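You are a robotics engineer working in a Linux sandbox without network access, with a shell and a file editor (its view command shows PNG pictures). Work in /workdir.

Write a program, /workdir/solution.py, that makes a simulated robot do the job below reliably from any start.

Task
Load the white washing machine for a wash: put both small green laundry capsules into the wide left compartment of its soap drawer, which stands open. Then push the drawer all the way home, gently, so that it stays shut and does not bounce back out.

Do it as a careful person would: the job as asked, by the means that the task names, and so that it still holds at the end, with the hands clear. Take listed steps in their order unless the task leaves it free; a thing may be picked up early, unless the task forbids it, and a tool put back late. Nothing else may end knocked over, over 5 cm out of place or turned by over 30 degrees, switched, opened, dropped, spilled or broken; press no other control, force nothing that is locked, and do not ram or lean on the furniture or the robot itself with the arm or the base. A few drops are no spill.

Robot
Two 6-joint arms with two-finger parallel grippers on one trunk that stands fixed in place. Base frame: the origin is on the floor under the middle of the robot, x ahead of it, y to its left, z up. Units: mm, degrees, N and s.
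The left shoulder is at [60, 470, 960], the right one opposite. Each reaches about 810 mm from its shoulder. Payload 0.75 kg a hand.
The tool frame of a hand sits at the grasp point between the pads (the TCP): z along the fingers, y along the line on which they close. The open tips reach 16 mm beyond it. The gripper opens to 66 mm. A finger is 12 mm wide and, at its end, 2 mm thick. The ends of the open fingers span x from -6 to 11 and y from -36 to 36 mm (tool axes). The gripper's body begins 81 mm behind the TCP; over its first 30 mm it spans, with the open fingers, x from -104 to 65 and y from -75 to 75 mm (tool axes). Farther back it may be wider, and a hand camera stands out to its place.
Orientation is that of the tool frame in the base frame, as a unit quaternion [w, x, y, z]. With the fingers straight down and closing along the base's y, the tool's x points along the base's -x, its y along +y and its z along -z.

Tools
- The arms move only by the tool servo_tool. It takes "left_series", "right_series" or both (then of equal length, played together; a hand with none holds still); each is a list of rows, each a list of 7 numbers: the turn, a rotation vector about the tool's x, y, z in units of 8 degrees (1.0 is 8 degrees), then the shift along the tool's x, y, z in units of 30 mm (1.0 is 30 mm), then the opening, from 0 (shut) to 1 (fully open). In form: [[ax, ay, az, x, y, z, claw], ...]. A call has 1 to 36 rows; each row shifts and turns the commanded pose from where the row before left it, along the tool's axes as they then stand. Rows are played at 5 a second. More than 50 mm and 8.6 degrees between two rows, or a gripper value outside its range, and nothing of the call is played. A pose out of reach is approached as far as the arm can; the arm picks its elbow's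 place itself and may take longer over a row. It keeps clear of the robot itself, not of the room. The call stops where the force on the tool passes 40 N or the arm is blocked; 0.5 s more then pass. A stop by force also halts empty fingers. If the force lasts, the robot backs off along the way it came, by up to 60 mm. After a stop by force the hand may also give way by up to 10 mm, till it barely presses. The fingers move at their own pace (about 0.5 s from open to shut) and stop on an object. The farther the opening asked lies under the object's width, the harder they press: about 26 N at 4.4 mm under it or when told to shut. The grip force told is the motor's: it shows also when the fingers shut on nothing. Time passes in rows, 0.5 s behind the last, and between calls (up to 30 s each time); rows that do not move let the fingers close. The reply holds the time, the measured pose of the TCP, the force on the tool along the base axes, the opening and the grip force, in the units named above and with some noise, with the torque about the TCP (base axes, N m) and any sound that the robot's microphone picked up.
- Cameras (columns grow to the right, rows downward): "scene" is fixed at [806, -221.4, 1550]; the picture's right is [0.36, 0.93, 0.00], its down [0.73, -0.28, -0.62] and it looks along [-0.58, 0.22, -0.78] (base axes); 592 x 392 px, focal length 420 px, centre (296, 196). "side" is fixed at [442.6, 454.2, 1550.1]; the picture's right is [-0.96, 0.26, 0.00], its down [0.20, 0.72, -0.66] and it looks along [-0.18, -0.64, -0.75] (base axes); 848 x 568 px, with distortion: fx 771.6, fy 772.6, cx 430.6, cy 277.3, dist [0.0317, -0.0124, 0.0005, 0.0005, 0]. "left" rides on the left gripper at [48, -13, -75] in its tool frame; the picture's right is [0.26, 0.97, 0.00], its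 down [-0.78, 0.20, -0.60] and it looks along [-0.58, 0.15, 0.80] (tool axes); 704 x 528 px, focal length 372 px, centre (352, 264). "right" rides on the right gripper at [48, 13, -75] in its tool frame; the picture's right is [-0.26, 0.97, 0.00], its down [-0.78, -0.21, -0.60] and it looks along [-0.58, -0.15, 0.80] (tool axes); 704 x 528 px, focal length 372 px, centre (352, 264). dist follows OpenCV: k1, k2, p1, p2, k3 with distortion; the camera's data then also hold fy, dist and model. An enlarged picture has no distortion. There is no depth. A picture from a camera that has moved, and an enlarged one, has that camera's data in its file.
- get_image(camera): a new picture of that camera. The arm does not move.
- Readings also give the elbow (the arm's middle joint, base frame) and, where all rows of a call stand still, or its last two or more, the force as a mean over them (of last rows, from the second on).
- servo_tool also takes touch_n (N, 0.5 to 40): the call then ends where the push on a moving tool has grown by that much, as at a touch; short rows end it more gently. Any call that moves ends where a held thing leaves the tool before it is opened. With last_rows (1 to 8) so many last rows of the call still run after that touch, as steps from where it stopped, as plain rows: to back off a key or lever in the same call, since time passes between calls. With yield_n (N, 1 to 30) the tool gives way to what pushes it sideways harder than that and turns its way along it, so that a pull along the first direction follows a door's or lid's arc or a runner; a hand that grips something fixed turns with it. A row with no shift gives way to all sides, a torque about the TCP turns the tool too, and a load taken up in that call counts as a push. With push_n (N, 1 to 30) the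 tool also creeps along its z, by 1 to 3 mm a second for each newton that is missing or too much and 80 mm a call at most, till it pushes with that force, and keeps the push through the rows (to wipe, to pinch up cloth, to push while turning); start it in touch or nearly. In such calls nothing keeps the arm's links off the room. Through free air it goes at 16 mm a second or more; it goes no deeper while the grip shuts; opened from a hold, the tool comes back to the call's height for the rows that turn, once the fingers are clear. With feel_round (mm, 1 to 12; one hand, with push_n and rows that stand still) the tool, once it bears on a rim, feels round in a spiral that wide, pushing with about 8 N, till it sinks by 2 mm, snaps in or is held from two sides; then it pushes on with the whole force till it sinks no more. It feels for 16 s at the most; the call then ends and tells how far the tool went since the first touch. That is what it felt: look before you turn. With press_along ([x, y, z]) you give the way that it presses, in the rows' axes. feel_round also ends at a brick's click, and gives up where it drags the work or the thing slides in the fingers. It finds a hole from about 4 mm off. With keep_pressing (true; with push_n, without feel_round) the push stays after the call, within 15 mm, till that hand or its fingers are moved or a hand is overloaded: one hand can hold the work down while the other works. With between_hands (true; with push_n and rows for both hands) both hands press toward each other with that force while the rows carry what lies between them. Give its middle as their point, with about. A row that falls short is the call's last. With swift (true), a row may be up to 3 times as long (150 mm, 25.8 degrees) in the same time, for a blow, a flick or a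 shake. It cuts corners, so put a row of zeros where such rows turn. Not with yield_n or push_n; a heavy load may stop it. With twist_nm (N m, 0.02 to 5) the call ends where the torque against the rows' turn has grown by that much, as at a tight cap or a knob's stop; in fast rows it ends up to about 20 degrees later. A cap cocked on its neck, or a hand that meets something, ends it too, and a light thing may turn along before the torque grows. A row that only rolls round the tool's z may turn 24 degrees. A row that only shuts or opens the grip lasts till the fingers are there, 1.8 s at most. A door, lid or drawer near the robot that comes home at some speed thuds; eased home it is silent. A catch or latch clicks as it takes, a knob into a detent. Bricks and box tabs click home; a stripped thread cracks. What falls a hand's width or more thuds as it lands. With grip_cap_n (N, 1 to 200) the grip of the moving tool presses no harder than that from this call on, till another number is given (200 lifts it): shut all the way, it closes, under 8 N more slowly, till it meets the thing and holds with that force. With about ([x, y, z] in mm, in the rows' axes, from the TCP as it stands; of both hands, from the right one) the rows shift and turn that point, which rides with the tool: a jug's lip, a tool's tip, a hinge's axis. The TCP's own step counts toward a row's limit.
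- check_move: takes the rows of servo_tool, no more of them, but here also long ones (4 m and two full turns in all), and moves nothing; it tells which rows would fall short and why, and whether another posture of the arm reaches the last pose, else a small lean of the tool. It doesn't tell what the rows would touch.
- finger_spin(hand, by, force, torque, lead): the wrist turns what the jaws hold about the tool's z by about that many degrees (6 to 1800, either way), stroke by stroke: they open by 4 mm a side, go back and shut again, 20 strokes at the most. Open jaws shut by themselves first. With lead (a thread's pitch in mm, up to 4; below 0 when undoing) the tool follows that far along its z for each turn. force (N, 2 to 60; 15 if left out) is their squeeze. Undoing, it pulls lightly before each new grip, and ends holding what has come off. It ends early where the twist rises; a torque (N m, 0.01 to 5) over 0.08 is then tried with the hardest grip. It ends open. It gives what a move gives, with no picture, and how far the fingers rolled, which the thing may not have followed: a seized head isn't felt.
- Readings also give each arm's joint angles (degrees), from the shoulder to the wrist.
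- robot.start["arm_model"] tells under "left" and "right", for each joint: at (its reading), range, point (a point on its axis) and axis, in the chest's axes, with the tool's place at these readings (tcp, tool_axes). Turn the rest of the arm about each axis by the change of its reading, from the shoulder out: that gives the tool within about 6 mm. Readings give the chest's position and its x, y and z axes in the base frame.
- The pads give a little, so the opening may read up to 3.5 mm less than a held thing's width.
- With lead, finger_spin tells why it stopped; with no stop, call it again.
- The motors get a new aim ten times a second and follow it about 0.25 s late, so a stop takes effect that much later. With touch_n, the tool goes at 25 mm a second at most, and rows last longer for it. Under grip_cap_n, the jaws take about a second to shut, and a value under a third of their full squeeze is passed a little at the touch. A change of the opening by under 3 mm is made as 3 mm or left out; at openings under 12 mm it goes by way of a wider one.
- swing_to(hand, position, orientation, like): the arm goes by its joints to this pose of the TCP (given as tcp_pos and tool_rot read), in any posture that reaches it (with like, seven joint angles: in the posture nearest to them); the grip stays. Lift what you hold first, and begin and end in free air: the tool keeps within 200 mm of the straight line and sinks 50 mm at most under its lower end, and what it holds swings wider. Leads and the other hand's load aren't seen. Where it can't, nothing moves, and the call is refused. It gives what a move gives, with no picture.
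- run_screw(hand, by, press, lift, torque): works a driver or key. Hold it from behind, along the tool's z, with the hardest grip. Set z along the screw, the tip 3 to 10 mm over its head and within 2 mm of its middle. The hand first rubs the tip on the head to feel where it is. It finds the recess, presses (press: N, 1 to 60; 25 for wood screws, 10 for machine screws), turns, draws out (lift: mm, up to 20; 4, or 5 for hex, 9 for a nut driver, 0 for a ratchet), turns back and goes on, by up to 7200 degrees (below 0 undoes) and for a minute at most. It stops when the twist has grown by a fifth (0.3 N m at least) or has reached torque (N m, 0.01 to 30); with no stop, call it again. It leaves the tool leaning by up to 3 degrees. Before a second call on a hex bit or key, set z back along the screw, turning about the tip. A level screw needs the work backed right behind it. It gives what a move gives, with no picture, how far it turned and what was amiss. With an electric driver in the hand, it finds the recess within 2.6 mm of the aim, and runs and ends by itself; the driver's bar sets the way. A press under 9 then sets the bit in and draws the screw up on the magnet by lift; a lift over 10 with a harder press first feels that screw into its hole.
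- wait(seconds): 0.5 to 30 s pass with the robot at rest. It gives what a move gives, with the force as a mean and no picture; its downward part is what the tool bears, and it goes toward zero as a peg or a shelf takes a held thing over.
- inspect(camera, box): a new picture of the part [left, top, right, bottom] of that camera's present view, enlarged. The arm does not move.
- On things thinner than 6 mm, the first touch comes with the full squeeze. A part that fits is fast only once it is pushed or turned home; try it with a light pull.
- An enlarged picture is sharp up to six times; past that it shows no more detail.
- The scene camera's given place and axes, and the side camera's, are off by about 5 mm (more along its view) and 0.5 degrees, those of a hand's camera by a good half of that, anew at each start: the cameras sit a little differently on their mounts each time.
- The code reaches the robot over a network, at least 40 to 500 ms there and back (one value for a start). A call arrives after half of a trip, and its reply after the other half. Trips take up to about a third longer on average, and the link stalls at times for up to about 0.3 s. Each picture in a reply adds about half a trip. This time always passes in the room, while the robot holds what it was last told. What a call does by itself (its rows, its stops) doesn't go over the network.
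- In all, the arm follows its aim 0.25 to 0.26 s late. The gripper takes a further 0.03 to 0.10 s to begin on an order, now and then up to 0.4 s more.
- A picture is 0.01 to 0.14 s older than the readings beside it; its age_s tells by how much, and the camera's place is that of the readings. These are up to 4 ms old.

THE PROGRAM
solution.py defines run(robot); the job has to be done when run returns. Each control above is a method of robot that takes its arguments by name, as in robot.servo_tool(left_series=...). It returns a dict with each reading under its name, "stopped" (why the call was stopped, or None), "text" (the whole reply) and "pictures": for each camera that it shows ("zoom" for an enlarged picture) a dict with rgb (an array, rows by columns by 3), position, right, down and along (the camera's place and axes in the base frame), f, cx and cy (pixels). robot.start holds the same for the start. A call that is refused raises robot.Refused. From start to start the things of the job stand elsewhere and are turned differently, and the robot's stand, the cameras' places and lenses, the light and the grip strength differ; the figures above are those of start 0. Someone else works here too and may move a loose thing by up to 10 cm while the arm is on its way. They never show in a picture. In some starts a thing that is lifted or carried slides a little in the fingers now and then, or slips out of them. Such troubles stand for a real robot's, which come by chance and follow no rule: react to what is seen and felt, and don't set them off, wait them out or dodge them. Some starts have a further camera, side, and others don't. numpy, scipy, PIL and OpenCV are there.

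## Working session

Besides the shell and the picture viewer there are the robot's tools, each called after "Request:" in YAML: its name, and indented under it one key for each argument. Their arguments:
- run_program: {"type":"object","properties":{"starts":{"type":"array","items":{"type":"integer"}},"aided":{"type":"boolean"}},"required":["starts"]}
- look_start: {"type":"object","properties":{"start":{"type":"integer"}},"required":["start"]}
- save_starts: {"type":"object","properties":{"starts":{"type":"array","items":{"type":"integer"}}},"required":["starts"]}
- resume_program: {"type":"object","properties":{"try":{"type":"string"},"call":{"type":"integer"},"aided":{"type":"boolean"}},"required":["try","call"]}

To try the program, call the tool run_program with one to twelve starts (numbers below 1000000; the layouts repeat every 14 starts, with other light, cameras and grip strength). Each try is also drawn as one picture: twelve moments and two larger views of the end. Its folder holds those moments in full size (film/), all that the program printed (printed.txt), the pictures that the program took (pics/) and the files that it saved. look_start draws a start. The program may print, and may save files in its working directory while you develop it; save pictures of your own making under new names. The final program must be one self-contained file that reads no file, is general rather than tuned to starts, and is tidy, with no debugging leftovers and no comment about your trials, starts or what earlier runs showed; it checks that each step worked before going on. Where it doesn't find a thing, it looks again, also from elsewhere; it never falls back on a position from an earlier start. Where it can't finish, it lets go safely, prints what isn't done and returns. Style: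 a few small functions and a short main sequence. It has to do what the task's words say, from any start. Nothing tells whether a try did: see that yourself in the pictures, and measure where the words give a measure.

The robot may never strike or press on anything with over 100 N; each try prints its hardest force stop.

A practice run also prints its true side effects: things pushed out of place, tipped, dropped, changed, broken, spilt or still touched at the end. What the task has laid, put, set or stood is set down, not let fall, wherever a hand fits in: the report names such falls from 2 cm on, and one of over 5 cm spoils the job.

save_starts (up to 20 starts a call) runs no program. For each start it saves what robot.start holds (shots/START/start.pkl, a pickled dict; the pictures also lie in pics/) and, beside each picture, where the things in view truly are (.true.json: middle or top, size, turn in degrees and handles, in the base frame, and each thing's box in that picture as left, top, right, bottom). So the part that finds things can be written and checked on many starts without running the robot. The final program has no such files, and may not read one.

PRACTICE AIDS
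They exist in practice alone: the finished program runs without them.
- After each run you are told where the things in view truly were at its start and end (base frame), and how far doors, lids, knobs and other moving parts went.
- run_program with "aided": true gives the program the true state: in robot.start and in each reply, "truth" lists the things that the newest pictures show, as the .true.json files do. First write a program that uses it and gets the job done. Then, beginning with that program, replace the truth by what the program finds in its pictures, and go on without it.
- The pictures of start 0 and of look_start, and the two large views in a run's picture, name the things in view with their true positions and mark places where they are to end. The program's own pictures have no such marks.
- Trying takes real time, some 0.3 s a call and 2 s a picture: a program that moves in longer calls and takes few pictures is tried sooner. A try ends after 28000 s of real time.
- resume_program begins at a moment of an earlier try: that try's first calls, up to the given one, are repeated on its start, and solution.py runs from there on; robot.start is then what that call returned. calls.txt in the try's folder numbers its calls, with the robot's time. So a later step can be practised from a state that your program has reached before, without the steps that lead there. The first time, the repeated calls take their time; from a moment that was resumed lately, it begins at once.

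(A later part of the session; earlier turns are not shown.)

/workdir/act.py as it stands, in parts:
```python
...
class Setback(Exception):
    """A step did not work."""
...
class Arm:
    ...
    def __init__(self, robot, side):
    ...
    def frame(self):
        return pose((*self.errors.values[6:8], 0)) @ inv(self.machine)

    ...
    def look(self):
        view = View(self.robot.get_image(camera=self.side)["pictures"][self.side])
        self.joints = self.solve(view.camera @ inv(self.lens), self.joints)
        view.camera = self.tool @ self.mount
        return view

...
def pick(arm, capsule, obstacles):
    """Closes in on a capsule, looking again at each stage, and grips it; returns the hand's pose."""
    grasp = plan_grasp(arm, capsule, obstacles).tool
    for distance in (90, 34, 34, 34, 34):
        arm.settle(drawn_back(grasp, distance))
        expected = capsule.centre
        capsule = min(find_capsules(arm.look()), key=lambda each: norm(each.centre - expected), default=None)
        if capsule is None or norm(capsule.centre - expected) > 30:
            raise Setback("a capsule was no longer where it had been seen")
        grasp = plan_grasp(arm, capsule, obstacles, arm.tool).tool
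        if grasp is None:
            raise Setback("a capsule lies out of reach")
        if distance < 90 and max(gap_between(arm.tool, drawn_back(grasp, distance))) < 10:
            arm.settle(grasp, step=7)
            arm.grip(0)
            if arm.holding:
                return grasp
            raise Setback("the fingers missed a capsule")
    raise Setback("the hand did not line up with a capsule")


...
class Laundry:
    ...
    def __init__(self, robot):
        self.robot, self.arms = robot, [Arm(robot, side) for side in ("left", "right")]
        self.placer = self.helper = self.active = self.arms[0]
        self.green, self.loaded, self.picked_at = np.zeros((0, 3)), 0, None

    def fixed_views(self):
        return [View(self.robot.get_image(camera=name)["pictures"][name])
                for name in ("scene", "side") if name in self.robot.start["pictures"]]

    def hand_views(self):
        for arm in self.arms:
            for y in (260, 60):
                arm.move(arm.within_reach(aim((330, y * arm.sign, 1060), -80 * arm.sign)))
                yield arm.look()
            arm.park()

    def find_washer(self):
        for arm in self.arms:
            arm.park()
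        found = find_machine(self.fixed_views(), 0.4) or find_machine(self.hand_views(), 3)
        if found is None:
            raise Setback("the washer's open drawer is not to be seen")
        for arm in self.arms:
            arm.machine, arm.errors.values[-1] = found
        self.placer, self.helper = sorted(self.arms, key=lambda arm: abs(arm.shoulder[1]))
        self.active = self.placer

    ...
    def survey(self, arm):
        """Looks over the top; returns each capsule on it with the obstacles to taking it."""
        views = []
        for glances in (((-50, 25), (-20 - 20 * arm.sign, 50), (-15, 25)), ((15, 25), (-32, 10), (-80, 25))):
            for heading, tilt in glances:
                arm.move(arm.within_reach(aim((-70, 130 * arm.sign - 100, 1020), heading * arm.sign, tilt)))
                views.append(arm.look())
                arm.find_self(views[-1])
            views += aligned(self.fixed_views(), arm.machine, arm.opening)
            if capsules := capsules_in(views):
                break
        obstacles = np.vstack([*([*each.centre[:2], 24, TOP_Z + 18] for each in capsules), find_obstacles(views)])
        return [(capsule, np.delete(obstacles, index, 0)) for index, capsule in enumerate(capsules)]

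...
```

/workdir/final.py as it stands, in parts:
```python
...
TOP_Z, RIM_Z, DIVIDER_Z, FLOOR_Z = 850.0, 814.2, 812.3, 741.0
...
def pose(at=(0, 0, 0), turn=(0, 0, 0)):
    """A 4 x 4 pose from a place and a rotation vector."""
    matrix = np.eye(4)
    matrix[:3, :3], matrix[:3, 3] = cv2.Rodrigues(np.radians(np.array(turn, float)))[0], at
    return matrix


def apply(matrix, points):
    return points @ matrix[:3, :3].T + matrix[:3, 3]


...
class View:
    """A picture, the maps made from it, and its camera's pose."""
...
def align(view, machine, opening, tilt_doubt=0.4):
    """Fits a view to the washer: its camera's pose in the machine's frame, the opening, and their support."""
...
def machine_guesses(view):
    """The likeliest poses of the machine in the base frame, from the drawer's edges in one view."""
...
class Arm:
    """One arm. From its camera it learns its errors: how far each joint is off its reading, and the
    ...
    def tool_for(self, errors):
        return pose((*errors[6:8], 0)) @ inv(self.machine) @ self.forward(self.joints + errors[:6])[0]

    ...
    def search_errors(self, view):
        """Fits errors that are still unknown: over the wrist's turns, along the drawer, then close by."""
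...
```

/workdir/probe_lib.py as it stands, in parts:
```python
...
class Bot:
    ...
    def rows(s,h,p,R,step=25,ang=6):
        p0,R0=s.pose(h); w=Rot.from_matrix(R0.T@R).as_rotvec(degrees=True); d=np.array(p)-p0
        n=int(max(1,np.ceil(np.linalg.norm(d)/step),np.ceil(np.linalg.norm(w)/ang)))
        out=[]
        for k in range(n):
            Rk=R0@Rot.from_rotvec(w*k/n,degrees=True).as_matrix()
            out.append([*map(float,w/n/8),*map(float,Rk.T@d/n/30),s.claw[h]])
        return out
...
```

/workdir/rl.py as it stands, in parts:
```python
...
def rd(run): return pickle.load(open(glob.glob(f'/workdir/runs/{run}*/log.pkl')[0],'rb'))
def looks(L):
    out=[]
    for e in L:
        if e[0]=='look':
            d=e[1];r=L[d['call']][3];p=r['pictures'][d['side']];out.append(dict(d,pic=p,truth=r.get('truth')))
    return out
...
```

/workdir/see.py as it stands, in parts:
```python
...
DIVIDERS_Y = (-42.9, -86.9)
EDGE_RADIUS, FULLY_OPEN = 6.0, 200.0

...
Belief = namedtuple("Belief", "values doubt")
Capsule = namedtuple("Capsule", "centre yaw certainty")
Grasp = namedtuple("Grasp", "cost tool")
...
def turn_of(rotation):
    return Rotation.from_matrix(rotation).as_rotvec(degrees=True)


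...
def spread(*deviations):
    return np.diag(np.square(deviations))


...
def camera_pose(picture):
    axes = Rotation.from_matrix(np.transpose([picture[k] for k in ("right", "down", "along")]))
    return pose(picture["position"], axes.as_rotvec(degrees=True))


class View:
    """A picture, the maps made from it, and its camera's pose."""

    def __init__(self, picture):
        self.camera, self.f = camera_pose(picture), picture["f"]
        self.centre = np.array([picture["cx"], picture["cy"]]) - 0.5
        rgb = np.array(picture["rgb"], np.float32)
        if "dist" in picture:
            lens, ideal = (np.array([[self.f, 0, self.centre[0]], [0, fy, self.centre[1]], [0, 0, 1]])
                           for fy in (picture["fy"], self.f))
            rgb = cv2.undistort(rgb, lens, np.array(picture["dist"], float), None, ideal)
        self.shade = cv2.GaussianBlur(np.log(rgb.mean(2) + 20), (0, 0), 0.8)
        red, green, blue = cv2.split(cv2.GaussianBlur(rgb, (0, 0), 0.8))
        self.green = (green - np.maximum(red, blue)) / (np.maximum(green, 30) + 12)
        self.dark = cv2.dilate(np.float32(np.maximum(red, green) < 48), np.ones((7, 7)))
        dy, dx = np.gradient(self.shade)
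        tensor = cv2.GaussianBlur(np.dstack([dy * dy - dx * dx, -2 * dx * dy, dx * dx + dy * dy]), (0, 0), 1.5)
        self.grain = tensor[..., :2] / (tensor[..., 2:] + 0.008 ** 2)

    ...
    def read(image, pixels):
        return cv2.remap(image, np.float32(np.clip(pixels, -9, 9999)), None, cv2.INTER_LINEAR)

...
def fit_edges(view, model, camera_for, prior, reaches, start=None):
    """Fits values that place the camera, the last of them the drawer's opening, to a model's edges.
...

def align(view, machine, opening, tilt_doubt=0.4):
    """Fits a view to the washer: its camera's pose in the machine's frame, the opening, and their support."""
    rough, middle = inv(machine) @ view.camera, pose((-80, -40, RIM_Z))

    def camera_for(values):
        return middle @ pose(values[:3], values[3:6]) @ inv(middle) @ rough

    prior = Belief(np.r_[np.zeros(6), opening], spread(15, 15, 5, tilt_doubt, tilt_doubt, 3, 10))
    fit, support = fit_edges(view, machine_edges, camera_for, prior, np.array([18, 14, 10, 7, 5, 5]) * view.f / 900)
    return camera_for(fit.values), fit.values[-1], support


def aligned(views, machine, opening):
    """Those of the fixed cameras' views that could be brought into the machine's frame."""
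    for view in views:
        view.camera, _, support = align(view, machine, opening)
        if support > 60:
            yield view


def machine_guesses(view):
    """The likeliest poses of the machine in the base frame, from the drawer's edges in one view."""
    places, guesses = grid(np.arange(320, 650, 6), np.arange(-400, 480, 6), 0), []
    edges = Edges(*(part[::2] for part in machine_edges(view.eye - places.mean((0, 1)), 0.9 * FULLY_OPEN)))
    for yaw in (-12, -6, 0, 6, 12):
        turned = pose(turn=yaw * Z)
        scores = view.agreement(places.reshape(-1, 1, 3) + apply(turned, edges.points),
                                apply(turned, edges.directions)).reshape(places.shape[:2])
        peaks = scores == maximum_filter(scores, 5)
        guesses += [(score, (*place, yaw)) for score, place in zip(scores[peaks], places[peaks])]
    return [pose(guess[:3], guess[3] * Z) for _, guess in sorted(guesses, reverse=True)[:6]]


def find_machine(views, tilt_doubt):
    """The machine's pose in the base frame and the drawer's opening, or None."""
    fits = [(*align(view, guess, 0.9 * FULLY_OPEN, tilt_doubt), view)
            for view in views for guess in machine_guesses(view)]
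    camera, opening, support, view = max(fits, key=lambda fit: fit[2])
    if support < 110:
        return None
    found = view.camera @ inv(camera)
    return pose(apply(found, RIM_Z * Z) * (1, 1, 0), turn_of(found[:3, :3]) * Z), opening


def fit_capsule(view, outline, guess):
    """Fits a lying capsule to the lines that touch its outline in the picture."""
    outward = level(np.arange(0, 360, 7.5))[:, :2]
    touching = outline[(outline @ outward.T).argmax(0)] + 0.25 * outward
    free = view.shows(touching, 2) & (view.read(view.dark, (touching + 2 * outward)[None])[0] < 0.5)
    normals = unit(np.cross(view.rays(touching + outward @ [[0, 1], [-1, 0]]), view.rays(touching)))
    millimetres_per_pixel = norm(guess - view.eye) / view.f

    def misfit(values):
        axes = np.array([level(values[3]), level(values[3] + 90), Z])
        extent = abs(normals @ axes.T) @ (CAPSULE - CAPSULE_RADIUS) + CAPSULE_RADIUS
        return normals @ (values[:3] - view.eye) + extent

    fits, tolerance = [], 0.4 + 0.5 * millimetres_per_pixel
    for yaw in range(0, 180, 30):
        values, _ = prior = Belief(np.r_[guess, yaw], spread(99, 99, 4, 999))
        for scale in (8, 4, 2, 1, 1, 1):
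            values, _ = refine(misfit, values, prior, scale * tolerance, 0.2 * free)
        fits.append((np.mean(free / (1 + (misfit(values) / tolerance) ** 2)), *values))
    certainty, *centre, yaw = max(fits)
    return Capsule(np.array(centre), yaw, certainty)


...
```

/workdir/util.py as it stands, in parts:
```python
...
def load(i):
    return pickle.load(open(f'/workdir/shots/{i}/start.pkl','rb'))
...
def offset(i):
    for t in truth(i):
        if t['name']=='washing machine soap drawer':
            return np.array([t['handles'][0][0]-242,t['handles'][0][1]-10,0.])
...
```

```bash
cd /workdir && cat build.sh fault.sh faults.py dev.py ev.py
```

```text
#!/bin/sh
cd /workdir
cat see.py act.py > final.py
if [ "$1" = dev ]; then cat final.py dev.py > solution.py; else cp final.py solution.py; fi
python -c "import solution"
#!/bin/sh
cd /workdir; ./build.sh dev; sed "s/FAULTS/$1/" faults.py >> solution.py; python -c "import solution"


# ---- development fault injection
_rng = np.random.default_rng(); _F = dict(FAULTS)
_spy_init, _spy_get = Spy.__init__, Spy.__getattr__
def _init(s, robot):
    _spy_init(s, robot); s.held = 0; s.last = robot.start
    s.start = dict(robot.start, pictures={k: p for k, p in robot.start['pictures'].items() if k != 'side'})
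    s.slips = sorted(_rng.choice(np.arange(2, 45), _F.get('slips', 0), replace=False) + 50 * np.arange(_F.get('slips', 0))); say('slips at held rows', s.slips)
def _get(s, name):
    f = _spy_get(s, name)
    if name != 'servo_tool': return f
    def call(**kw):
        key = [k for k in kw if k.endswith('series')][0]; rows = kw[key]; w = getattr(s, 'last', s.start)[key.split('_')[0] + '_grip_width']
        if rows[0][6] == 0 and w > 10 and 'grip_cap_n' not in kw:
            if s.slips and s.held + len(rows) > s.slips[0]:
                k = max(1, s.slips.pop(0) - s.held); s.held += k; z = [0.] * 6
                f(**{key: rows[:k] + [z + [min(1, (w + 12) / 66)]] * 3}); r = f(**{key: [z + [0.]] * 6})
                say('SETBACK in injected slip at', r[key.split('_')[0] + '_tcp_pos']); return dict(r, stopped='injected slip')
            s.held += len(rows)
        return f(**kw)
    return call
Spy.__init__, Spy.__getattr__ = _init, _get
_pick = pick
def pick(arm, capsule, obstacles):
    if _F.get('moved', 0) > 0:
        _F['moved'] -= 1; d = _rng.uniform(15, 70) * level(_rng.uniform(90, 270)); c = capsule._replace(centre=np.maximum(capsule.centre + d, (30, -999, 0)))
        if plan_grasp(arm, c, obstacles).tool is not None: capsule = c; say('SETBACK in injected move', d)
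    return _pick(arm, capsule, obstacles)
if _F.get('blind'):
    _fm = find_machine
    def find_machine(views, doubt): return None if doubt < 1 else _fm(views, doubt)


# ---- development logging
import pickle, time, traceback
np.set_printoptions(precision=1, suppress=True, linewidth=220)
_LOG, _OUT, _T = [], [], [0.0]
def say(*a): _OUT.append('%6.1f ' % _T[0] + ' '.join(str(np.round(x, 1)) if isinstance(x, (float, np.floating)) else str(x) for x in a))
class Spy:
    def __init__(s, robot): s.r, s.start, s.n = robot, robot.start, 0
    def __getattr__(s, name):
        f = getattr(s.r, name)
        if name == 'Refused': return f
        def call(**kw):
            r = f(**kw); s.n += 1; _T[0] = r.get('time_s', _T[0]); s.last = r if 'time_s' in r else getattr(s, 'last', r)
            _LOG.append(('call', name, kw, r))
            if r.get('stopped'): say('#', s.n, 'STOPPED', r['stopped'])
            for l in r['text'].split('\n'):
                if 'sound' in l.lower() or 'heard' in l.lower(): say('#', s.n, l)
            return r
        return call
def wrap(owner, name, after):
    f = getattr(owner, name) if not isinstance(owner, dict) else owner[name]
    def g(*a, **k):
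        try: r = f(*a, **k)
        except Setback as e: say('SETBACK in', name, e); raise
        after(r, *a, **k); return r
    if isinstance(owner, dict): owner[name] = g
    else: setattr(owner, name, g)
def _move(r, a, *goals, **k):
    l = a.robot.last; t = a.tool; g = goals[-1]
    say('#%d' % a.robot.n, a.side[0], 'to', g[:3, 3].round(), 'err', (t - g)[:3, 3], turn_of(t[:3, :3] @ g[:3, :3].T), 'F', np.round(l[a.side + '_wrist_force']), 'w', a.width, 'q', a.joints.round())
wrap(Arm, 'move', _move)
wrap(Arm, 'grip', lambda r, a, *x, **k: say('#%d' % a.robot.n, 'grip', x, a.width, a.robot.last[a.side + '_gripper_force']))
def _look(v, a): v.entry = dict(camera=v.camera, tool=a.tool, joints=a.joints, side=a.side, call=len(_LOG) - 1); _LOG.append(('look', v.entry))
wrap(Arm, 'look', _look)
_SUP = []
wrap(View, '__init__', lambda r, v, p: setattr(v, 'pic', p))
wrap(globals(), 'fit_edges', lambda r, *a, **k: _SUP.append(r[1]))
def _self(r, a, v): d = (v.camera - v.entry['camera'])[:3, 3]; v.entry.update(camera=v.camera, tool=a.tool, fitted=r, errors=tuple(a.errors), mount=a.mount, machine=a.machine); say('  self', r, a.errors.values, 'shift', d, 'support', round(max(_SUP[-11:]))); _SUP.clear()
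wrap(Arm, 'find_self', _self)
def _fing(r, a, v): m = inv(a.lens) @ a.mount; say('  mount', m[:3, 3], turn_of(m[:3, :3]), _SUP[-1]); _SUP.clear()
wrap(Arm, 'find_fingers', _fing)
wrap(globals(), 'find_capsules', lambda r, v: r and say('  caps', *[f'{c.centre} {c.yaw % 180:.0f} {c.certainty:.2f};' for c in r]))
def _obs(r, views, *a): say('  obstacles', r[:, :2].round().tolist()); _LOG.append(('survey', [(v.camera, v.pic, hasattr(v, 'entry')) for v in views], r)); _SUP.clear()
wrap(globals(), 'find_obstacles', _obs)
def _mach(r, *a): say('machine', r and (r[0][:3, 3], turn_of(r[0][:3, :3])[2].round(1), round(r[1]))); _SUP.clear()
wrap(globals(), 'find_machine', _mach)
wrap(globals(), 'plan_grasp', lambda r, a, c, *x: c.certainty < 1 and say('  plan', a.side[0], c.centre, float(r.cost), *([] if r.tool is None else ['head', np.degrees(np.arctan2(r.tool[1, 2], r.tool[0, 2])), 'tilt', np.degrees(np.arccos(-r.tool[2, 2])), 'stretch', a.stretch(r.tool)])))
wrap(globals(), 'green_in_compartment', lambda r, *a: say('  green', len(r) * 4, r.mean(0) if len(r) else ''))
wrap(globals(), 'drawer_opening', lambda r, *a: say('  drawer_opening', r))
for _n in ('pick', 'set_on_top', 'set_in_compartment', 'push_drawer_home'): wrap(globals(), _n, lambda *a, _n=_n, **k: say('done', _n))
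_run = run
def run(robot):
    try: _run(Spy(robot))
    except Exception: say(traceback.format_exc()); print(traceback.format_exc())
    finally:
        open('debug.txt', 'w').write('\n'.join(_OUT) + '\n'); pickle.dump((robot.start, _LOG), open('log.pkl', 'wb'))
"""short digest of runs: python ev.py 008"""
import sys,glob,re
for d in sorted(glob.glob(f'/workdir/runs/{sys.argv[1]}_*'),key=lambda d:int(d.split('start')[1])):
    t=open(d+'/debug.txt').read().split('\n');out=[];last=''
    for l in t:
        if 'SETBACK' in l:
            m=l.split(' ',1)[1].split('SETBACK in')[1].strip().split(' ',1)[1]
            if m!=last: out.append(f'[{l.split()[0]}s {m[:110]}]')
            last=m
        elif ' done ' in l: out.append({'pick':'P','set_on_top':'T','set_in_compartment':'C','push_drawer_home':'D'}[l.split()[-1]]);last=''
        elif 'heard' in l: out.append('<'+l.split('heard:')[1].strip()+'>')
        elif 'green' in l and ' green 0' not in l: out.append('g'+l.split()[2])
        elif 'self False' in l: out.append('selfFAIL')
        elif 'Traceback' in l: out.append('CRASH')
        elif ' grip (0,)' in l and float(l.split()[-2])>0.5: out.append('w'+l.split()[-2])
    print(d.split('/')[-1],' '.join(out))
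```

```bash
cd /workdir && cat rl.py util.py; ls runs; grep -n -E "machine|self|caps|obstacles|SETBACK" runs/014_*start51/debug.txt | head -70
```

```text
import pickle,glob,sys,numpy as np,cv2,util
from final import *
np.set_printoptions(precision=1,suppress=True,linewidth=220)
O=np.array([448.7,47.9,0])
def rd(run): return pickle.load(open(glob.glob(f'/workdir/runs/{run}*/log.pkl')[0],'rb'))
def looks(L):
    out=[]
    for e in L:
        if e[0]=='look':
            d=e[1];r=L[d['call']][3];p=r['pictures'][d['side']];out.append(dict(d,pic=p,truth=r.get('truth')))
    return out
def overlay(p,camera,opening,k=1.0,model=machine_edges):
    v=View(p);v.camera=camera;E=model(v.eye,opening);im=cv2.resize(p['rgb'],None,fx=k,fy=k)
    for (u,w),r in zip(v.pixels(E.points),E.ridge):
        if abs(u)<3000 and abs(w)<3000: cv2.circle(im,(int((u+.5)*k),int((w+.5)*k)),1,(255,0,0) if r else (0,0,255),-1)
    return im
import pickle, json, glob, os, numpy as np
def load(i):
    return pickle.load(open(f'/workdir/shots/{i}/start.pkl','rb'))
def truth(i):
    d={}
    for f in sorted(glob.glob(f'/workdir/shots/{i}/pics/*.true.json')):
        for t in json.load(open(f))['things']:
            k=(t['name'],tuple(t.get('centre',t.get('top',()))))
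            d[k]=t
    return list(d.values())
import cv2
def proj(p,P):
    P=np.atleast_2d(np.asarray(P,float))-np.asarray(p['position'])
    z=P@np.asarray(p['along']); x=P@np.asarray(p['right'])/z; y=P@np.asarray(p['down'])/z
    if 'dist' in p:
        k1,k2,p1,p2,k3=p['dist']; r=x*x+y*y; g=1+k1*r+k2*r*r+k3*r**3
        x,y=x*g+2*p1*x*y+p2*(r+2*x*x), y*g+p1*(r+2*y*y)+2*p2*x*y
    return np.c_[p['cx']+p['f']*x,p['cy']+p.get('fy',p['f'])*y]
def offset(i):
    for t in truth(i):
        if t['name']=='washing machine soap drawer':
            return np.array([t['handles'][0][0]-242,t['handles'][0][1]-10,0.])
def ray(p,uv):
    x=(uv[0]-p['cx'])/p['f']; y=(uv[1]-p['cy'])/p.get('fy',p['f'])
    d=np.asarray(p['along'])+x*np.asarray(p['right'])+y*np.asarray(p['down'])
    return d/np.linalg.norm(d)
def tri(rays):
    A=np.zeros((3,3));b=np.zeros(3)
    for o,d in rays:
        M=np.eye(3)-np.outer(d,d);A+=M;b+=M@o
    P=np.linalg.solve(A,b)
    return P,[round(float(np.linalg.norm(np.cross(P-o,d))),1) for o,d in rays]
from scipy.spatial.transform import Rotation as Rot
def qR(q): return Rot.from_quat([q[1],q[2],q[3],q[0]]).as_matrix()
def log(run): return pickle.load(open(glob.glob(f'/workdir/runs/{run}*/log.pkl')[0],'rb'))
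def sheet(ims,name,cols=3,scale=1):
    h=max(i.shape[0] for i in ims);w=max(i.shape[1] for i in ims)
    ims=[cv2.copyMakeBorder(np.ascontiguousarray(i),0,h-i.shape[0],0,w-i.shape[1],0) for i in ims]
    while len(ims)%cols: ims.append(ims[0]*0)
    im=np.vstack([np.hstack(ims[k:k+cols]) for k in range(0,len(ims),cols)])
    cv2.imwrite(f'/workdir/v/{name}.png',cv2.resize(im[:,:,::-1],None,fx=scale,fy=scale,interpolation=cv2.INTER_AREA))
002_start12
002_start2
002_start7
003_start12
003_start2
004_start0
005_start11
005_start8
006_start0
007_start0
007_start8
008_start1
008_start2
008_start4
008_start5
008_start6
008_start9
009_start6
010_start6
011_start31
011_start35
011_start38
011_start39
011_start40
011_start41
012_start288042
012_start3383
012_start470064
012_start54548
012_start659205
012_start729436
012_start854646
012_start96703
013_start44
013_start51
013_start57
013_start61
014_start44
014_start51
014_start57
10:  36.5 machine (array([427.3, 285.1,   0. ]), np.float64(2.9), 183)
15:  43.2   self True [ -0.9  -1.4   1.7  -2.4   2.   -2.  -12.3  16.9 179.9] shift [-15.2  31.3   3.2] support 211
18:  50.1   self True [ -1.7  -1.3   1.7  -1.9   2.2  -3.3  -9.7  14.8 179.2] shift [ 4.6  1.2 -1.1] support 92
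20:  52.9   self True [ -1.5  -1.2   1.5  -1.9   2.2  -3.   -9.3  15.  179.2] shift [ 0.3 -1.2  1.2] support 52
22:  56.0   self True [ -1.6  -1.3   1.3  -2.    2.4  -2.9 -11.7  13.8 179.4] shift [-1.5 -0.4  0.9] support 93
23:  56.0   caps [ 210.9 -181.8  856.1] 155 0.55;
24:  56.0   caps [ 210.7 -180.4  855.8] 156 0.54; [252.1  -3.5 854.5] 141 0.61;
25:  56.0   caps [255.6  -1.7 854.1] 137 0.58;
26:  56.0   caps [ 218.9 -228.2  857.4] 71 0.85; [259.3 -44.9 857.4] 130 0.79;
27:  56.0   obstacles [[340.0, -143.0], [230.0, -388.0]]
37:  56.0 SETBACK in injected move [-5.9 20.8  0. ]
40:  61.8   caps [262.1 -11.5 861.7] 132 0.88;
41:  61.8 SETBACK in pick a capsule was no longer where it had been seen
45:  68.4   self True [ -1.6  -1.4   1.6  -2.2   2.4  -2.6 -12.4  14.  180. ] shift [-1.7  1.  -0.1] support 192
48:  72.2   self True [ -1.9  -1.3   1.2  -2.4   2.4  -2.6 -15.1  14.3 180.2] shift [-0.5  1.3  0.9] support 128
50:  75.0   self True [ -1.5  -1.1   0.8  -2.5   2.6  -2.3 -15.4  14.9 180.3] shift [-0.3 -2.   1.8] support 48
52:  78.2   self True [ -1.4  -1.    0.8  -2.4   2.5  -2.4 -15.7  15.1 180.2] shift [-0.4 -0.4 -0.8] support 105
53:  78.2   caps [ 215.7 -179.8  856.5] 157 0.58;
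54:  78.2   caps [ 219.5 -190.2  854.1] 62 0.59; [257.2  -5.6 854.3] 136 0.67;
55:  78.2   caps [ 210.7 -181.1  858. ] 69 0.42; [259.3  -2.  854.8] 137 0.66;
56:  78.2   caps [ 218.9 -228.1  857.3] 72 0.84; [259.4 -44.8 857.4] 131 0.82;
57:  78.2   obstacles [[350.0, -143.0], [230.0, -358.0]]
68:  84.3   caps [259.1 -12.6 862.4] 131 0.86;
71:  86.3   caps [259.7 -12.3 863.9] 132 0.88;
77: 100.9 SETBACK in injected slip at [697.6, 262.0, 911.8]
78: 100.9 SETBACK in move the left arm was stopped (injected slip)
82: 108.3   self True [ -1.4  -1.    1.   -2.6   2.5  -2.2 -16.   15.2 180.6] shift [-0.7  0.6 -0.3] support 190
85: 112.2   self True [ -1.7  -0.9   0.7  -2.7   2.5  -2.3 -17.9  15.6 180.6] shift [0.3 1.6 0.7] support 122
87: 115.0   self True [ -1.4  -0.8   0.4  -2.7   2.6  -2.1 -18.   16.  180.6] shift [-0.1 -1.5  1.4] support 44
89: 118.3   self True [ -1.3  -0.6   0.4  -2.6   2.5  -2.3 -18.1  16.3 180.5] shift [-0.4 -0.6 -1.2] support 106
90: 118.3   caps [237.4  16.9 858.1] 127 0.41; [ 216.5 -180.9  856.1] 161 0.59;
91: 118.3   caps [243.6  10.1 853.5] 118 0.75; [ 221.  -192.3  854.2] 62 0.64;
92: 118.3   caps [ 212.1 -181.9  858. ] 68 0.45; [244.5  14.5 853.8] 116 0.72;
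93: 118.3   caps [ 218.8 -228.3  857.3] 72 0.84; [241.7 -27.8 857.4] 117 0.84;
94: 118.3   obstacles [[355.0, -148.0], [230.0, -363.0]]
105: 124.5   caps [240.    4.4 861.7] 117 0.90;
108: 126.4   caps [241.6   2.7 860.9] 117 0.64;
116: 141.2   self True [ -1.3  -0.4   0.5  -2.6   2.4  -2.1 -18.5  17.3 181.8] shift [-0.5  1.  -1.3] support 72
125: 157.1   self True [ -1.3  -0.5   0.4  -2.6   2.4  -2.1 -18.9  17.2 181. ] shift [-0.3  0.   0.8] support 189
128: 160.9   self True [ -1.6  -0.4   0.2  -2.7   2.5  -2.2 -20.1  17.3 181. ] shift [0.4 1.5 0.4] support 121
130: 163.7   self True [ -1.4  -0.4  -0.   -2.8   2.6  -2.  -20.1  17.6 181.1] shift [-0.2 -1.3  1. ] support 50
132: 166.9   self True [ -1.2  -0.2   0.1  -2.7   2.4  -2.2 -20.1  17.8 181. ] shift [-0.1 -0.6 -1.2] support 103
133: 166.9   caps [ 216.8 -181.1  855.9] 159 0.62;
134: 166.9   caps [ 222.1 -192.6  854.2] 63 0.65;
135: 166.9   caps [ 212.8 -182.3  858. ] 68 0.41;
136: 166.9   caps [ 218.8 -228.2  857.3] 72 0.80;
137: 166.9   obstacles [[360.0, -148.0], [230.0, -358.0]]
144: 172.6   caps [ 214.6 -190.6  859.3] 71 0.79;
147: 174.8   caps [ 215.4 -190.2  858.7] 63 0.64;
154: 192.2 SETBACK in injected slip at [530.8, 226.6, 911.8]
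155: 192.2 SETBACK in move the left arm was stopped (injected slip)
156: 192.2 SETBACK in set_in_compartment the left arm was stopped (injected slip)
160: 198.7   self True [ -1.3  -0.3   0.2  -2.7   2.5  -2.  -20.1  17.5 180.7] shift [-0.6  0.2  0.2] support 192
163: 202.5   self True [ -1.6  -0.3   0.   -2.8   2.4  -2.1 -20.9  17.6 180.7] shift [0.5 1.4 0.4] support 119
165: 205.3   self True [ -1.3  -0.2  -0.2  -2.8   2.5  -2.  -20.9  17.8 180.7] shift [-0.2 -1.2  0.9] support 45
167: 208.7   self True [ -1.2  -0.   -0.1  -2.8   2.4  -2.1 -20.9  18.  180.6] shift [-0.1 -0.5 -1.5] support 101
168: 208.7   caps [ 78.2 -21.1 855.1] 58 0.91;
169: 208.7   caps [ 76.  -24.7 857.1] 57 0.76;
170: 208.7   caps [ 77.8 -21.8 855.6] 57 0.89;
171: 208.7   caps [ 76.9 -65.8 857. ] 61 0.74;
172: 208.7   obstacles [[360.0, -148.0], [235.0, -378.0]]
179: 215.7   caps [ 74.4 -24.3 859.5] 57 0.51;
180: 215.7 SETBACK in pick a capsule was no longer where it had been seen
184: 221.2   self True [ -1.3  -0.2   0.1  -2.8   2.4  -2.  -20.7  17.8 180.7] shift [-0.6  0.5  0.4] support 193
187: 225.1   self True [ -1.5  -0.2  -0.   -2.9   2.4  -2.1 -21.3  17.8 180.7] shift [0.3 1.1 0.3] support 124
189: 228.0   self True [ -1.3  -0.2  -0.2  -2.9   2.5  -2.  -21.3  17.9 180.7] shift [-0.1 -1.1  0.9] support 52
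191: 231.2   self True [ -1.2   0.1  -0.2  -2.8   2.4  -2.1 -21.2  18.1 180.6] shift [ 0.2 -0.4 -1.4] support 104
192: 231.2   caps [ 77.9 -21.  855.4] 57 0.91;
193: 231.2   caps [ 77.1 -25.4 856.6] 57 0.91;
194: 231.2   caps [ 78.4 -22.  855.2] 57 0.89;
```

```bash
cd /workdir && cat > t19.py <<'E'
from rl import *
for run in ('014_start44','014_start51','014_start57','013_start61','012_start3383','012_start54548'):
    S,L=rd(run)
    last=None;n=0
    for e in L:
        if e[0]=='look' and e[1].get('fitted'): last=e[1]
        if e[0]=='survey' and n<2:
            n+=1
            m=last['machine'];er=last['errors'][0];fr=pose((*er[6:8],0))@inv(m)
            for cam,pic,hand in e[1]:
                if hand: continue
                out=[]
                for base in (m,inv(fr)):
                    for y in (-44,-30,0,30,44):
                        v=View(pic);c,o,s=align(v,base@pose(y*Y),er[-1]);mm=v.camera@inv(c)
                        out.append('%4.0f/%3.0f'%(apply(mm,np.array([-80,-40,814.]))[1],s))
                    out.append('|')
                print(run,pic['rgb'].shape[1],*out)
E
python t19.py
```

```text
014_start44 592 -134/ 78  -98/132  -92/144  -53/ 87  -50/ 94 | -138/ 69 -136/153  -96/146  -88/252  -75/166 |
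014_start44 592 -135/ 71  -98/123  -93/144  -53/ 88  -50/ 93 | -172/123 -137/150 -111/166  -93/153  -88/224 |
014_start51 592  210/274  211/274  250/174  268/126  290/157 |  199/222  211/274  228/186  252/176  268/126 |
014_start51 592  210/274  211/274  250/175  267/126  290/156 |  195/207  211/274  228/186  252/176  253/176 |
014_start57 592   48/288   48/287   82/186  117/129  133/160 |    9/146   48/287   50/109   90/170  110/117 |
014_start57 592   49/277   49/277   82/177  117/118  133/149 |    9/142   49/278   79/171   90/184  100/131 |
012_start3383 592  179/141  180/143  220/255  222/255  266/176 |  179/132  180/144  220/255  221/254  266/176 |
012_start3383 848  172/154  200/164  215/243  237/175  260/149 |  171/154  173/156  215/244  236/175  260/150 |
012_start3383 592  179/139  180/140  221/261  222/260  266/178 |  179/131  180/139  220/261  221/260  266/178 |
012_start3383 848  172/158  200/171  215/242  236/168  260/148 |  171/158  172/158  214/243  236/168  260/151 |
012_start54548 592   13/152   13/160   56/270   96/203   96/189 |   13/158   14/158   56/270   96/199   96/184 |
012_start54548 848   15/140   16/146   55/208   84/151  102/151 |   15/142   26/113   55/193   83/150  103/143 |
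012_start54548 592   13/162   14/162   56/274   96/200   97/179 |   13/163   14/162   56/274   96/195   96/178 |
012_start54548 848   14/134   16/142   56/204   84/155  102/152 |   15/140   53/185   55/190   84/156  103/153 |
```

```bash
cd /workdir && cat > t20.py <<'E'
from rl import *
import time,os
from multiprocessing import Pool
def one(d):
    i=int(d.split('start')[1]);S,L=pickle.load(open(d+'/log.pkl','rb'));tm=O+util.offset(i%14);out=[]
    pics=[(e[2]['camera'],e[3]['pictures'][e[2]['camera']]) for e in L if e[0]=='call' and e[1]=='get_image']
    for name,p in pics[:2]:
        if name not in('scene','side'): continue
        v=View(p);fits=sorted((align(v,g,180,0.4) for g in machine_guesses(v)),key=lambda f:-f[2])
        ms=[apply(v.camera@inv(f[0]),RIM_Z*Z)[:2]-tm[:2] for f in fits]
        other=[f[2] for f,m in zip(fits,ms) if norm(m-ms[0])>15]
        out.append('%s %s sup %.0f next %.0f op %.0f'%(name,ms[0].round(),fits[0][2],max(other,default=0),fits[0][1]))
    return d.split('/')[-1],out
if __name__=='__main__':
    ds=[d for d in sorted(glob.glob('/workdir/runs/*')) if os.path.exists(d+'/log.pkl') and d.split('/')[-1][:3] in('007','008','011','012','013','014')]
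    for n,o in Pool(4).imap(one,ds): print(n,*o,sep=' | ')
E
nproc; time python t20.py
```

```text
2multiprocessing.pool.RemoteTraceback: 
"""
Traceback (most recent call last):
  File "/workdir/t20.py", line 5, in one
    i=int(d.split('start')[1]);S,L=pickle.load(open(d+'/log.pkl','rb'));tm=O+util.offset(i%14);out=[]
                                   ~~~~~~~~~~~^^^^^^^^^^^^^^^^^^^^^^^^^
EOFError: Ran out of input
"""

The above exception was the direct cause of the following exception:

Traceback (most recent call last):
  File "/workdir/t20.py", line 16, in <module>
    for n,o in Pool(4).imap(one,ds): print(n,*o,sep=' | ')
               ~~~~~~~~~~~~^^^^^^^^
EOFError: Ran out of input

real	0m0.533s
user	0m0.606s
sys	0m0.139s
```

```bash
cd /workdir && sed -i "s/os.path.exists(d+'\/log.pkl') and/os.path.exists(d+'\/log.pkl') and os.path.getsize(d+'\/log.pkl')>0 and/; s/Pool(4)/Pool(2)/" t20.py && time python t20.py; ls -la runs/*/log.pkl | awk '$5==0'
```

```text
multiprocessing.pool.RemoteTraceback: 
"""
Traceback (most recent call last):
  File "/workdir/t20.py", line 5, in one
    i=int(d.split('start')[1]);S,L=pickle.load(open(d+'/log.pkl','rb'));tm=O+util.offset(i%14);out=[]
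                                   ~~~~~~~~~~~^^^^^^^^^^^^^^^^^^^^^^^^^
EOFError: Ran out of input
"""

The above exception was the direct cause of the following exception:

Traceback (most recent call last):
  File "/workdir/t20.py", line 16, in <module>
    for n,o in Pool(2).imap(one,ds): print(n,*o,sep=' | ')
               ~~~~~~~~~~~~^^^^^^^^
EOFError: Ran out of input

real	0m0.578s
user	0m0.654s
sys	0m0.074s
```

```bash
cd /workdir && ls -la runs/*/log.pkl | awk '{print $5,$9}' | column -c 200; df -h /workdir | tail -1; head -3 runs/007_start0/debug.txt
```

```text
/dev/vda        252G  3.4G   78G   5% /
   3.5 #1 l to [ 300.  380. 1050.] err [-2.8  0.5  1.1] [-0.7  0.4 -0. ] F [10. -4.  3.] w 66.0 q [ 20. -20. 112.   1.  88.  -0.]
   6.0 #2 r to [ 300. -380. 1050.] err [-3.2  0.3  0.7] [ 0.2  0.3 -0.2] F [11.  5.  3.] w 66.0 q [ 21. -20. 112.   0.  88.   1.]
   6.0 machine (array([462.2,  47.3,   0. ]), np.float64(-0.1), 178)bash: column: command not found
```

```bash
cd /workdir && ls -la runs/*/log.pkl | awk '{printf "%s %s; ", $5,$9}' | sed 's#runs/##g; s#/log.pkl##g'; ls runs/012_start3383 runs/012_start3383/pics | head -20
```

```text
11197991 004_start0; 15794552 005_start11; 15799477 005_start8; 45539859 006_start0; 7664081 007_start0; 7662395 007_start8; 54616867 008_start1; 27890236 008_start2; 43518819 008_start4; 41292501 008_start5; 41298845 008_start6; 27942447 008_start9; 29090196 011_start31; 29112832 011_start35; 44689023 011_start38; 29076497 011_start39; 29066644 011_start40; 44693077 011_start41; 44330952 012_start288042; 28828029 012_start3383; 44325486 012_start470064; 44338528 012_start54548; 59840709 012_start659205; 28820005 012_start729436; 28814809 012_start854646; 44335736 012_start96703; 4379493 013_start44; 4378970 013_start51; 4378794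 013_start57; 4379451 013_start61; 36686858 014_start44; 102974597 014_start51; 161423144 014_start57; runs/012_start3383:
calls.txt
debug.txt
film
film.png
log.pkl
pics
printed.txt
solution.py

runs/012_start3383/pics:
000_left.json
000_left.png
000_right.json
000_right.png
000_scene.json
000_scene.png
000_side.json
000_side.png
004_scene.json
```

```bash
cd /workdir && sed -i "s/in('007','008','011','012','013','014')/in('008','011','012','014')/" t20.py && time python t20.py
```

```text
008_start1 | scene [-5. 12.] sup 290 next 204 op 181 | side [ 1. -2.] sup 234 next 158 op 180
008_start2 | scene [ 1. -3.] sup 243 next 162 op 180 | side [0. 3.] sup 129 next 80 op 180
008_start4 | scene [ -9. -23.] sup 232 next 160 op 184 | side [-5.  3.] sup 260 next 179 op 181
008_start5 | scene [-1. 11.] sup 173 next 139 op 174 | side [-3. -1.] sup 279 next 170 op 180
008_start6 | scene [ 3. -4.] sup 270 next 168 op 181 | side [-0. -1.] sup 254 next 127 op 180
008_start9 | scene [ 2. -8.] sup 250 next 129 op 184 | side [-5.  2.] sup 261 next 151 op 180
011_start31 | scene [ 4. -3.] sup 261 next 170 op 180 | side [-3.  1.] sup 216 next 130 op 180
011_start35 | scene [-1. -3.] sup 265 next 177 op 184 | side [-4.  1.] sup 260 next 159 op 181
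011_start38 | scene [ 1. -3.] sup 282 next 174 op 182 | side [-3.  2.] sup 184 next 119 op 180
011_start39 | scene [-5.  1.] sup 245 next 153 op 179 | side [0. 1.] sup 248 next 174 op 183
011_start40 | scene [ 4. -8.] sup 240 next 175 op 179 | side [-4.  0.] sup 259 next 170 op 183
011_start41 | scene [3. 4.] sup 271 next 189 op 181 | side [-0.  5.] sup 258 next 156 op 180
012_start288042 | scene [ 6. -4.] sup 278 next 152 op 179 | side [-4. -2.] sup 247 next 128 op 180
012_start3383 | scene [-2. 13.] sup 254 next 176 op 181 | side [-0.  7.] sup 257 next 149 op 179
012_start470064 | scene [-1.  6.] sup 251 next 160 op 180 | side [ 4. -2.] sup 165 next 129 op 181
012_start54548 | scene [ 0. -2.] sup 271 next 199 op 179 | side [-7. -4.] sup 219 next 161 op 182
012_start659205 | scene [-5. -0.] sup 246 next 176 op 181 | side [-6. -3.] sup 271 next 195 op 182
012_start729436 | scene [-11. -12.] sup 255 next 161 op 181 | side [5. 2.] sup 250 next 160 op 179
012_start854646 | scene [-8. -1.] sup 229 next 164 op 179 | side [ 3. -4.] sup 219 next 148 op 180
012_start96703 | scene [-1.  4.] sup 209 next 143 op 180 | side [ 0. -1.] sup 267 next 192 op 180
014_start44 | scene [-0.  3.] sup 250 next 152 op 181
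014_start51 | scene [-0. -3.] sup 242 next 184 op 185
014_start57 | scene [-6. -9.] sup 287 next 186 op 180
real	0m28.098s
user	0m47.318s
sys	0m6.679s
```

```bash
cd /workdir && python - <<'E'
s=open('see.py').read()
a=s.index('def align(view');b=s.index('def machine_guesses')
s=s[:a]+'''def align(view, guess, tilt_doubt):
    """Fits a view to the washer, from a guess at the machine's pose in the base frame."""
    rough, middle = inv(guess) @ view.camera, pose((-80, -40, RIM_Z))

    def camera_for(values):
        return middle @ pose(values[:3], values[3:6]) @ inv(middle) @ rough

    prior = Belief(np.r_[np.zeros(6), LIKELY_OPEN], spread(15, 15, 5, tilt_doubt, tilt_doubt, 3, 10))
    reaches = np.array([18, 14, 10, 7, 5, 5]) * view.f / 900
    (values, _), support = fit_edges(view, machine_edges, camera_for, prior, reaches)
    found = view.camera @ inv(camera_for(values))
    machine = pose(apply(found, RIM_Z * Z) * (1, 1, 0), turn_of(found[:3, :3]) * Z)
    return Sighting(machine, values[-1], camera_for(values), support)


'''+s[b:]
a=s.index('def find_machine');b=s.index('def fit_capsule')
s=s[:a]+'''def find_machine(views, tilt_doubt):
    """The best sighting of the washer in these views, or None."""
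    sightings = [align(view, guess, tilt_doubt) for view in views for guess in machine_guesses(view)]
    return surest(each for each in sightings if each.support > 110)


def surest(sightings):
    return max(sightings, key=lambda each: each.support, default=None)


'''+s[b:]
s=s.replace('EDGE_RADIUS, FULLY_OPEN = 6.0, 200.0','EDGE_RADIUS, LIKELY_OPEN, FULLY_OPEN = 6.0, 180.0, 200.0').replace('0.9 * FULLY_OPEN','LIKELY_OPEN')
s=s.replace('Capsule = namedtuple(','Sighting = namedtuple("Sighting", "machine opening camera support")\nCapsule = namedtuple(')
s=s.replace('''    def __init__(self, picture):
        self.camera, self.f = camera_pose(picture), picture["f"]
''','''    def __init__(self, picture, camera=None):
        self.camera, self.f = camera_pose(picture) if camera is None else camera, picture["f"]
''')
s=s.replace('''class View:''','''def photograph(robot, name):
    return robot.get_image(camera=name)["pictures"][name]


class View:''')
open('see.py','w').write(s)
s=open('act.py').read()
s=s.replace('View(self.robot.get_image(camera=self.side)["pictures"][self.side])','View(photograph(self.robot, self.side))')
s=s.replace('''    def fixed_views(self):
        return [View(self.robot.get_image(camera=name)["pictures"][name])
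                for name in ("scene", "side") if name in self.robot.start["pictures"]]

''','')
s=s.replace('''        found = find_machine(self.fixed_views(), 0.4) or find_machine(self.hand_views(), 3)
''','''        for name in ("scene", "side"):
            if name in self.robot.start["pictures"]:
                if found := find_machine([View(photograph(self.robot, name))], 0.4):
                    self.sightings[name] = found
        found = surest(self.sightings.values()) or find_machine(self.hand_views(), 3)
''')
s=s.replace('arm.machine, arm.errors.values[-1] = found','arm.machine, arm.errors.values[-1] = found.machine, found.opening')
s=s.replace('views += aligned(self.fixed_views(), arm.machine, arm.opening)','views += [View(photograph(self.robot, name), seen.camera) for name, seen in self.sightings.items()]')
s=s.replace('self.green, self.loaded, self.picked_at = np.zeros((0, 3)), 0, None','self.sightings, self.green, self.loaded, self.picked_at = {}, np.zeros((0, 3)), 0, None')
s=s.replace('''norm(capsule.centre - expected) > 30:
            raise Setback("a capsule was no longer where it had been seen")
''','''norm(capsule.centre - expected) > 60:
            raise Setback("a capsule was no longer where it had been seen")
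        obstacles = obstacles[norm(obstacles[:, :2] - capsule.centre[:2], axis=1) > 25]
''')
open('act.py','w').write(s)
s=open('dev.py').read()
s=s.replace("lambda r, v, p: setattr(v, 'pic', p)","lambda r, v, p, *a: setattr(v, 'pic', p)").replace("round(r[1])))","round(r[1]), round(r[3])))")
open('dev.py','w').write(s)
E
./build.sh; cat t18.py
```

```text
from rl import *
import types
from multiprocessing import Pool
def job(d):
    i=int(d.split('start')[1]);rng=np.random.default_rng(i);s,L=rd(d[5:]);K=looks(L);o=O+util.offset(i%14);rows=[];text=''
    for side in ('left','right'):
        Ks=[k for k in K if k['side']==side][:9]
        if not Ks: continue
        V=[View(k['pic']) for k in Ks]
        for n in range(int(sys.argv[1])):
            k=Ks[0];a=Arm(types.SimpleNamespace(start=s),side);a.machine=pose(np.r_[rng.normal(0,9,2),0],rng.normal(0,.7)*Z)@k['machine']
            a.errors.values[-1]=180+rng.normal(0,2);a.mount=k['mount'];dq=np.r_[0,0,0,rng.normal(0,2.2,3)];line='';worst=0
            for k,v in zip(Ks,V):
                a.joints=k['joints']+dq
                ok=a.find_self(v) if 'fitted' in k else None
                e=(a.tool-k['tool'])[:3,3];line+=f" {'-FT'[0 if ok is None else 1+ok]}{norm(e):.0f}"
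                if k['tool'][2,3]<990: worst=max(worst,norm(e))
                if not a.calibrated: worst=np.nan;break
            rows.append(worst)
            if not worst<5: text+=f'{i} {side} {line}\n'
    return rows,text
if __name__=='__main__':
    R=Pool(2).map(job,sorted(glob.glob('runs/008*')+glob.glob('runs/011*')))
    print(''.join(r[1] for r in R));rows=np.concatenate([r[0] for r in R]);print(len(rows),np.isnan(rows).sum(),np.nanpercentile(rows,[50,90,99,100]))
```

```bash
cd /workdir && cat > t21.py <<'E'
from rl import *
import types,time
from multiprocessing import Pool
def job(d):
    i=int(d.split('start')[1]);rng=np.random.default_rng(i);s,L=rd(d[5:]);K=looks(L);rows=[]
    for side in ('left','right'):
        Ks=[k for k in K if k['side']==side][:1]
        if not Ks: continue
        k=Ks[0];v=View(k['pic'])
        for dy in (-40,-25,25,40):
            a=Arm(types.SimpleNamespace(start=s),side);a.machine=pose((rng.normal(0,8),dy,0),rng.normal(0,.7)*Z)@k['machine']
            a.errors.values[-1]=180+rng.normal(0,2);a.mount=k['mount'];dq=np.r_[0,0,0,rng.normal(0,1.5,3)]
            a.joints=k['joints']+dq;e0=(a.tool-k['tool'])[:3,3];t=time.process_time()
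            er,sup=a.search_errors(v);e=(a.tool_for(er.values)-k['tool'])[:3,3]
            rows.append((i,dy,*e0[:2],*e,sup,time.process_time()-t))
    return rows
if __name__=='__main__':
    R=np.concatenate(Pool(2).map(job,sorted(glob.glob('runs/008*')+glob.glob('runs/011*')+glob.glob('runs/012*'))))
    bad=abs(R[:,5])>12
    for dy in (-40,-25,25,40): m=R[:,1]==dy;print(dy,m.sum(),'bad',bad[m].sum(),'accepted bad',(bad&(R[:,7]>100))[m].sum(),'ok support',np.percentile(R[m&~bad,7],[0,50]),'err',np.percentile(norm(R[m&~bad,4:7],axis=1),[50,100]))
    print(R[bad][:14]);print('time',R[:,8].mean())
E
time python t21.py
```

```text
-40 31 bad 7 accepted bad 5 ok support [135.6 189.7] err [ 3.2 16.2]
-25 31 bad 3 accepted bad 3 ok support [147.  196.2] err [ 1.3 21. ]
25 31 bad 2 accepted bad 1 ok support [165.5 199. ] err [1.8 9.3]
40 31 bad 3 accepted bad 1 ok support [163.8 196.6] err [2.8 9.4]
[[     1.     -25.     -25.3     21.       1.8     23.7     10.     119.2      3. ]
 [     5.     -40.       0.1     46.3     -4.2     41.7     -4.8    120.3      2.8]
 [     6.     -40.     -13.6     43.9     -2.1     46.6     -1.8     90.9      2.9]
 [     9.     -40.       3.6     34.5      3.2     47.4     -3.3    114.4      2.9]
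 [     9.      25.      13.     -44.1      0.9    -33.3      0.7     96.1      2.9]
 [     9.      40.      17.5    -57.1      0.1    -36.1      1.5     96.1      3. ]
 [    38.     -40.     -15.3     44.9    -13.      74.1     12.7    113.3      2.8]
 [    40.      40.      -0.     -50.3     -2.9    -46.3     -5.7     91.2      2.8]
 [  3383.     -25.      -7.7     24.9      0.1     43.6      3.2    125.2      3.1]
 [  3383.      25.     -17.4    -40.8     -8.8    -23.1      7.7    101.9      2.7]
 [  3383.      40.       2.7    -58.       4.6    -45.7     -3.9    127.3      2.8]
 [470064.     -40.     -10.5     48.     -18.      50.8     26.8    117.4      3.1]
 [729436.     -40.      18.4     44.6      1.7     44.9      1.7    124.3      2.8]
 [729436.     -25.      25.9     36.6     -1.1     43.9      3.3    127.       3. ]]
time 2.878614485524195
real	3m19.846s
user	5m58.658s
sys	0m0.832s
```

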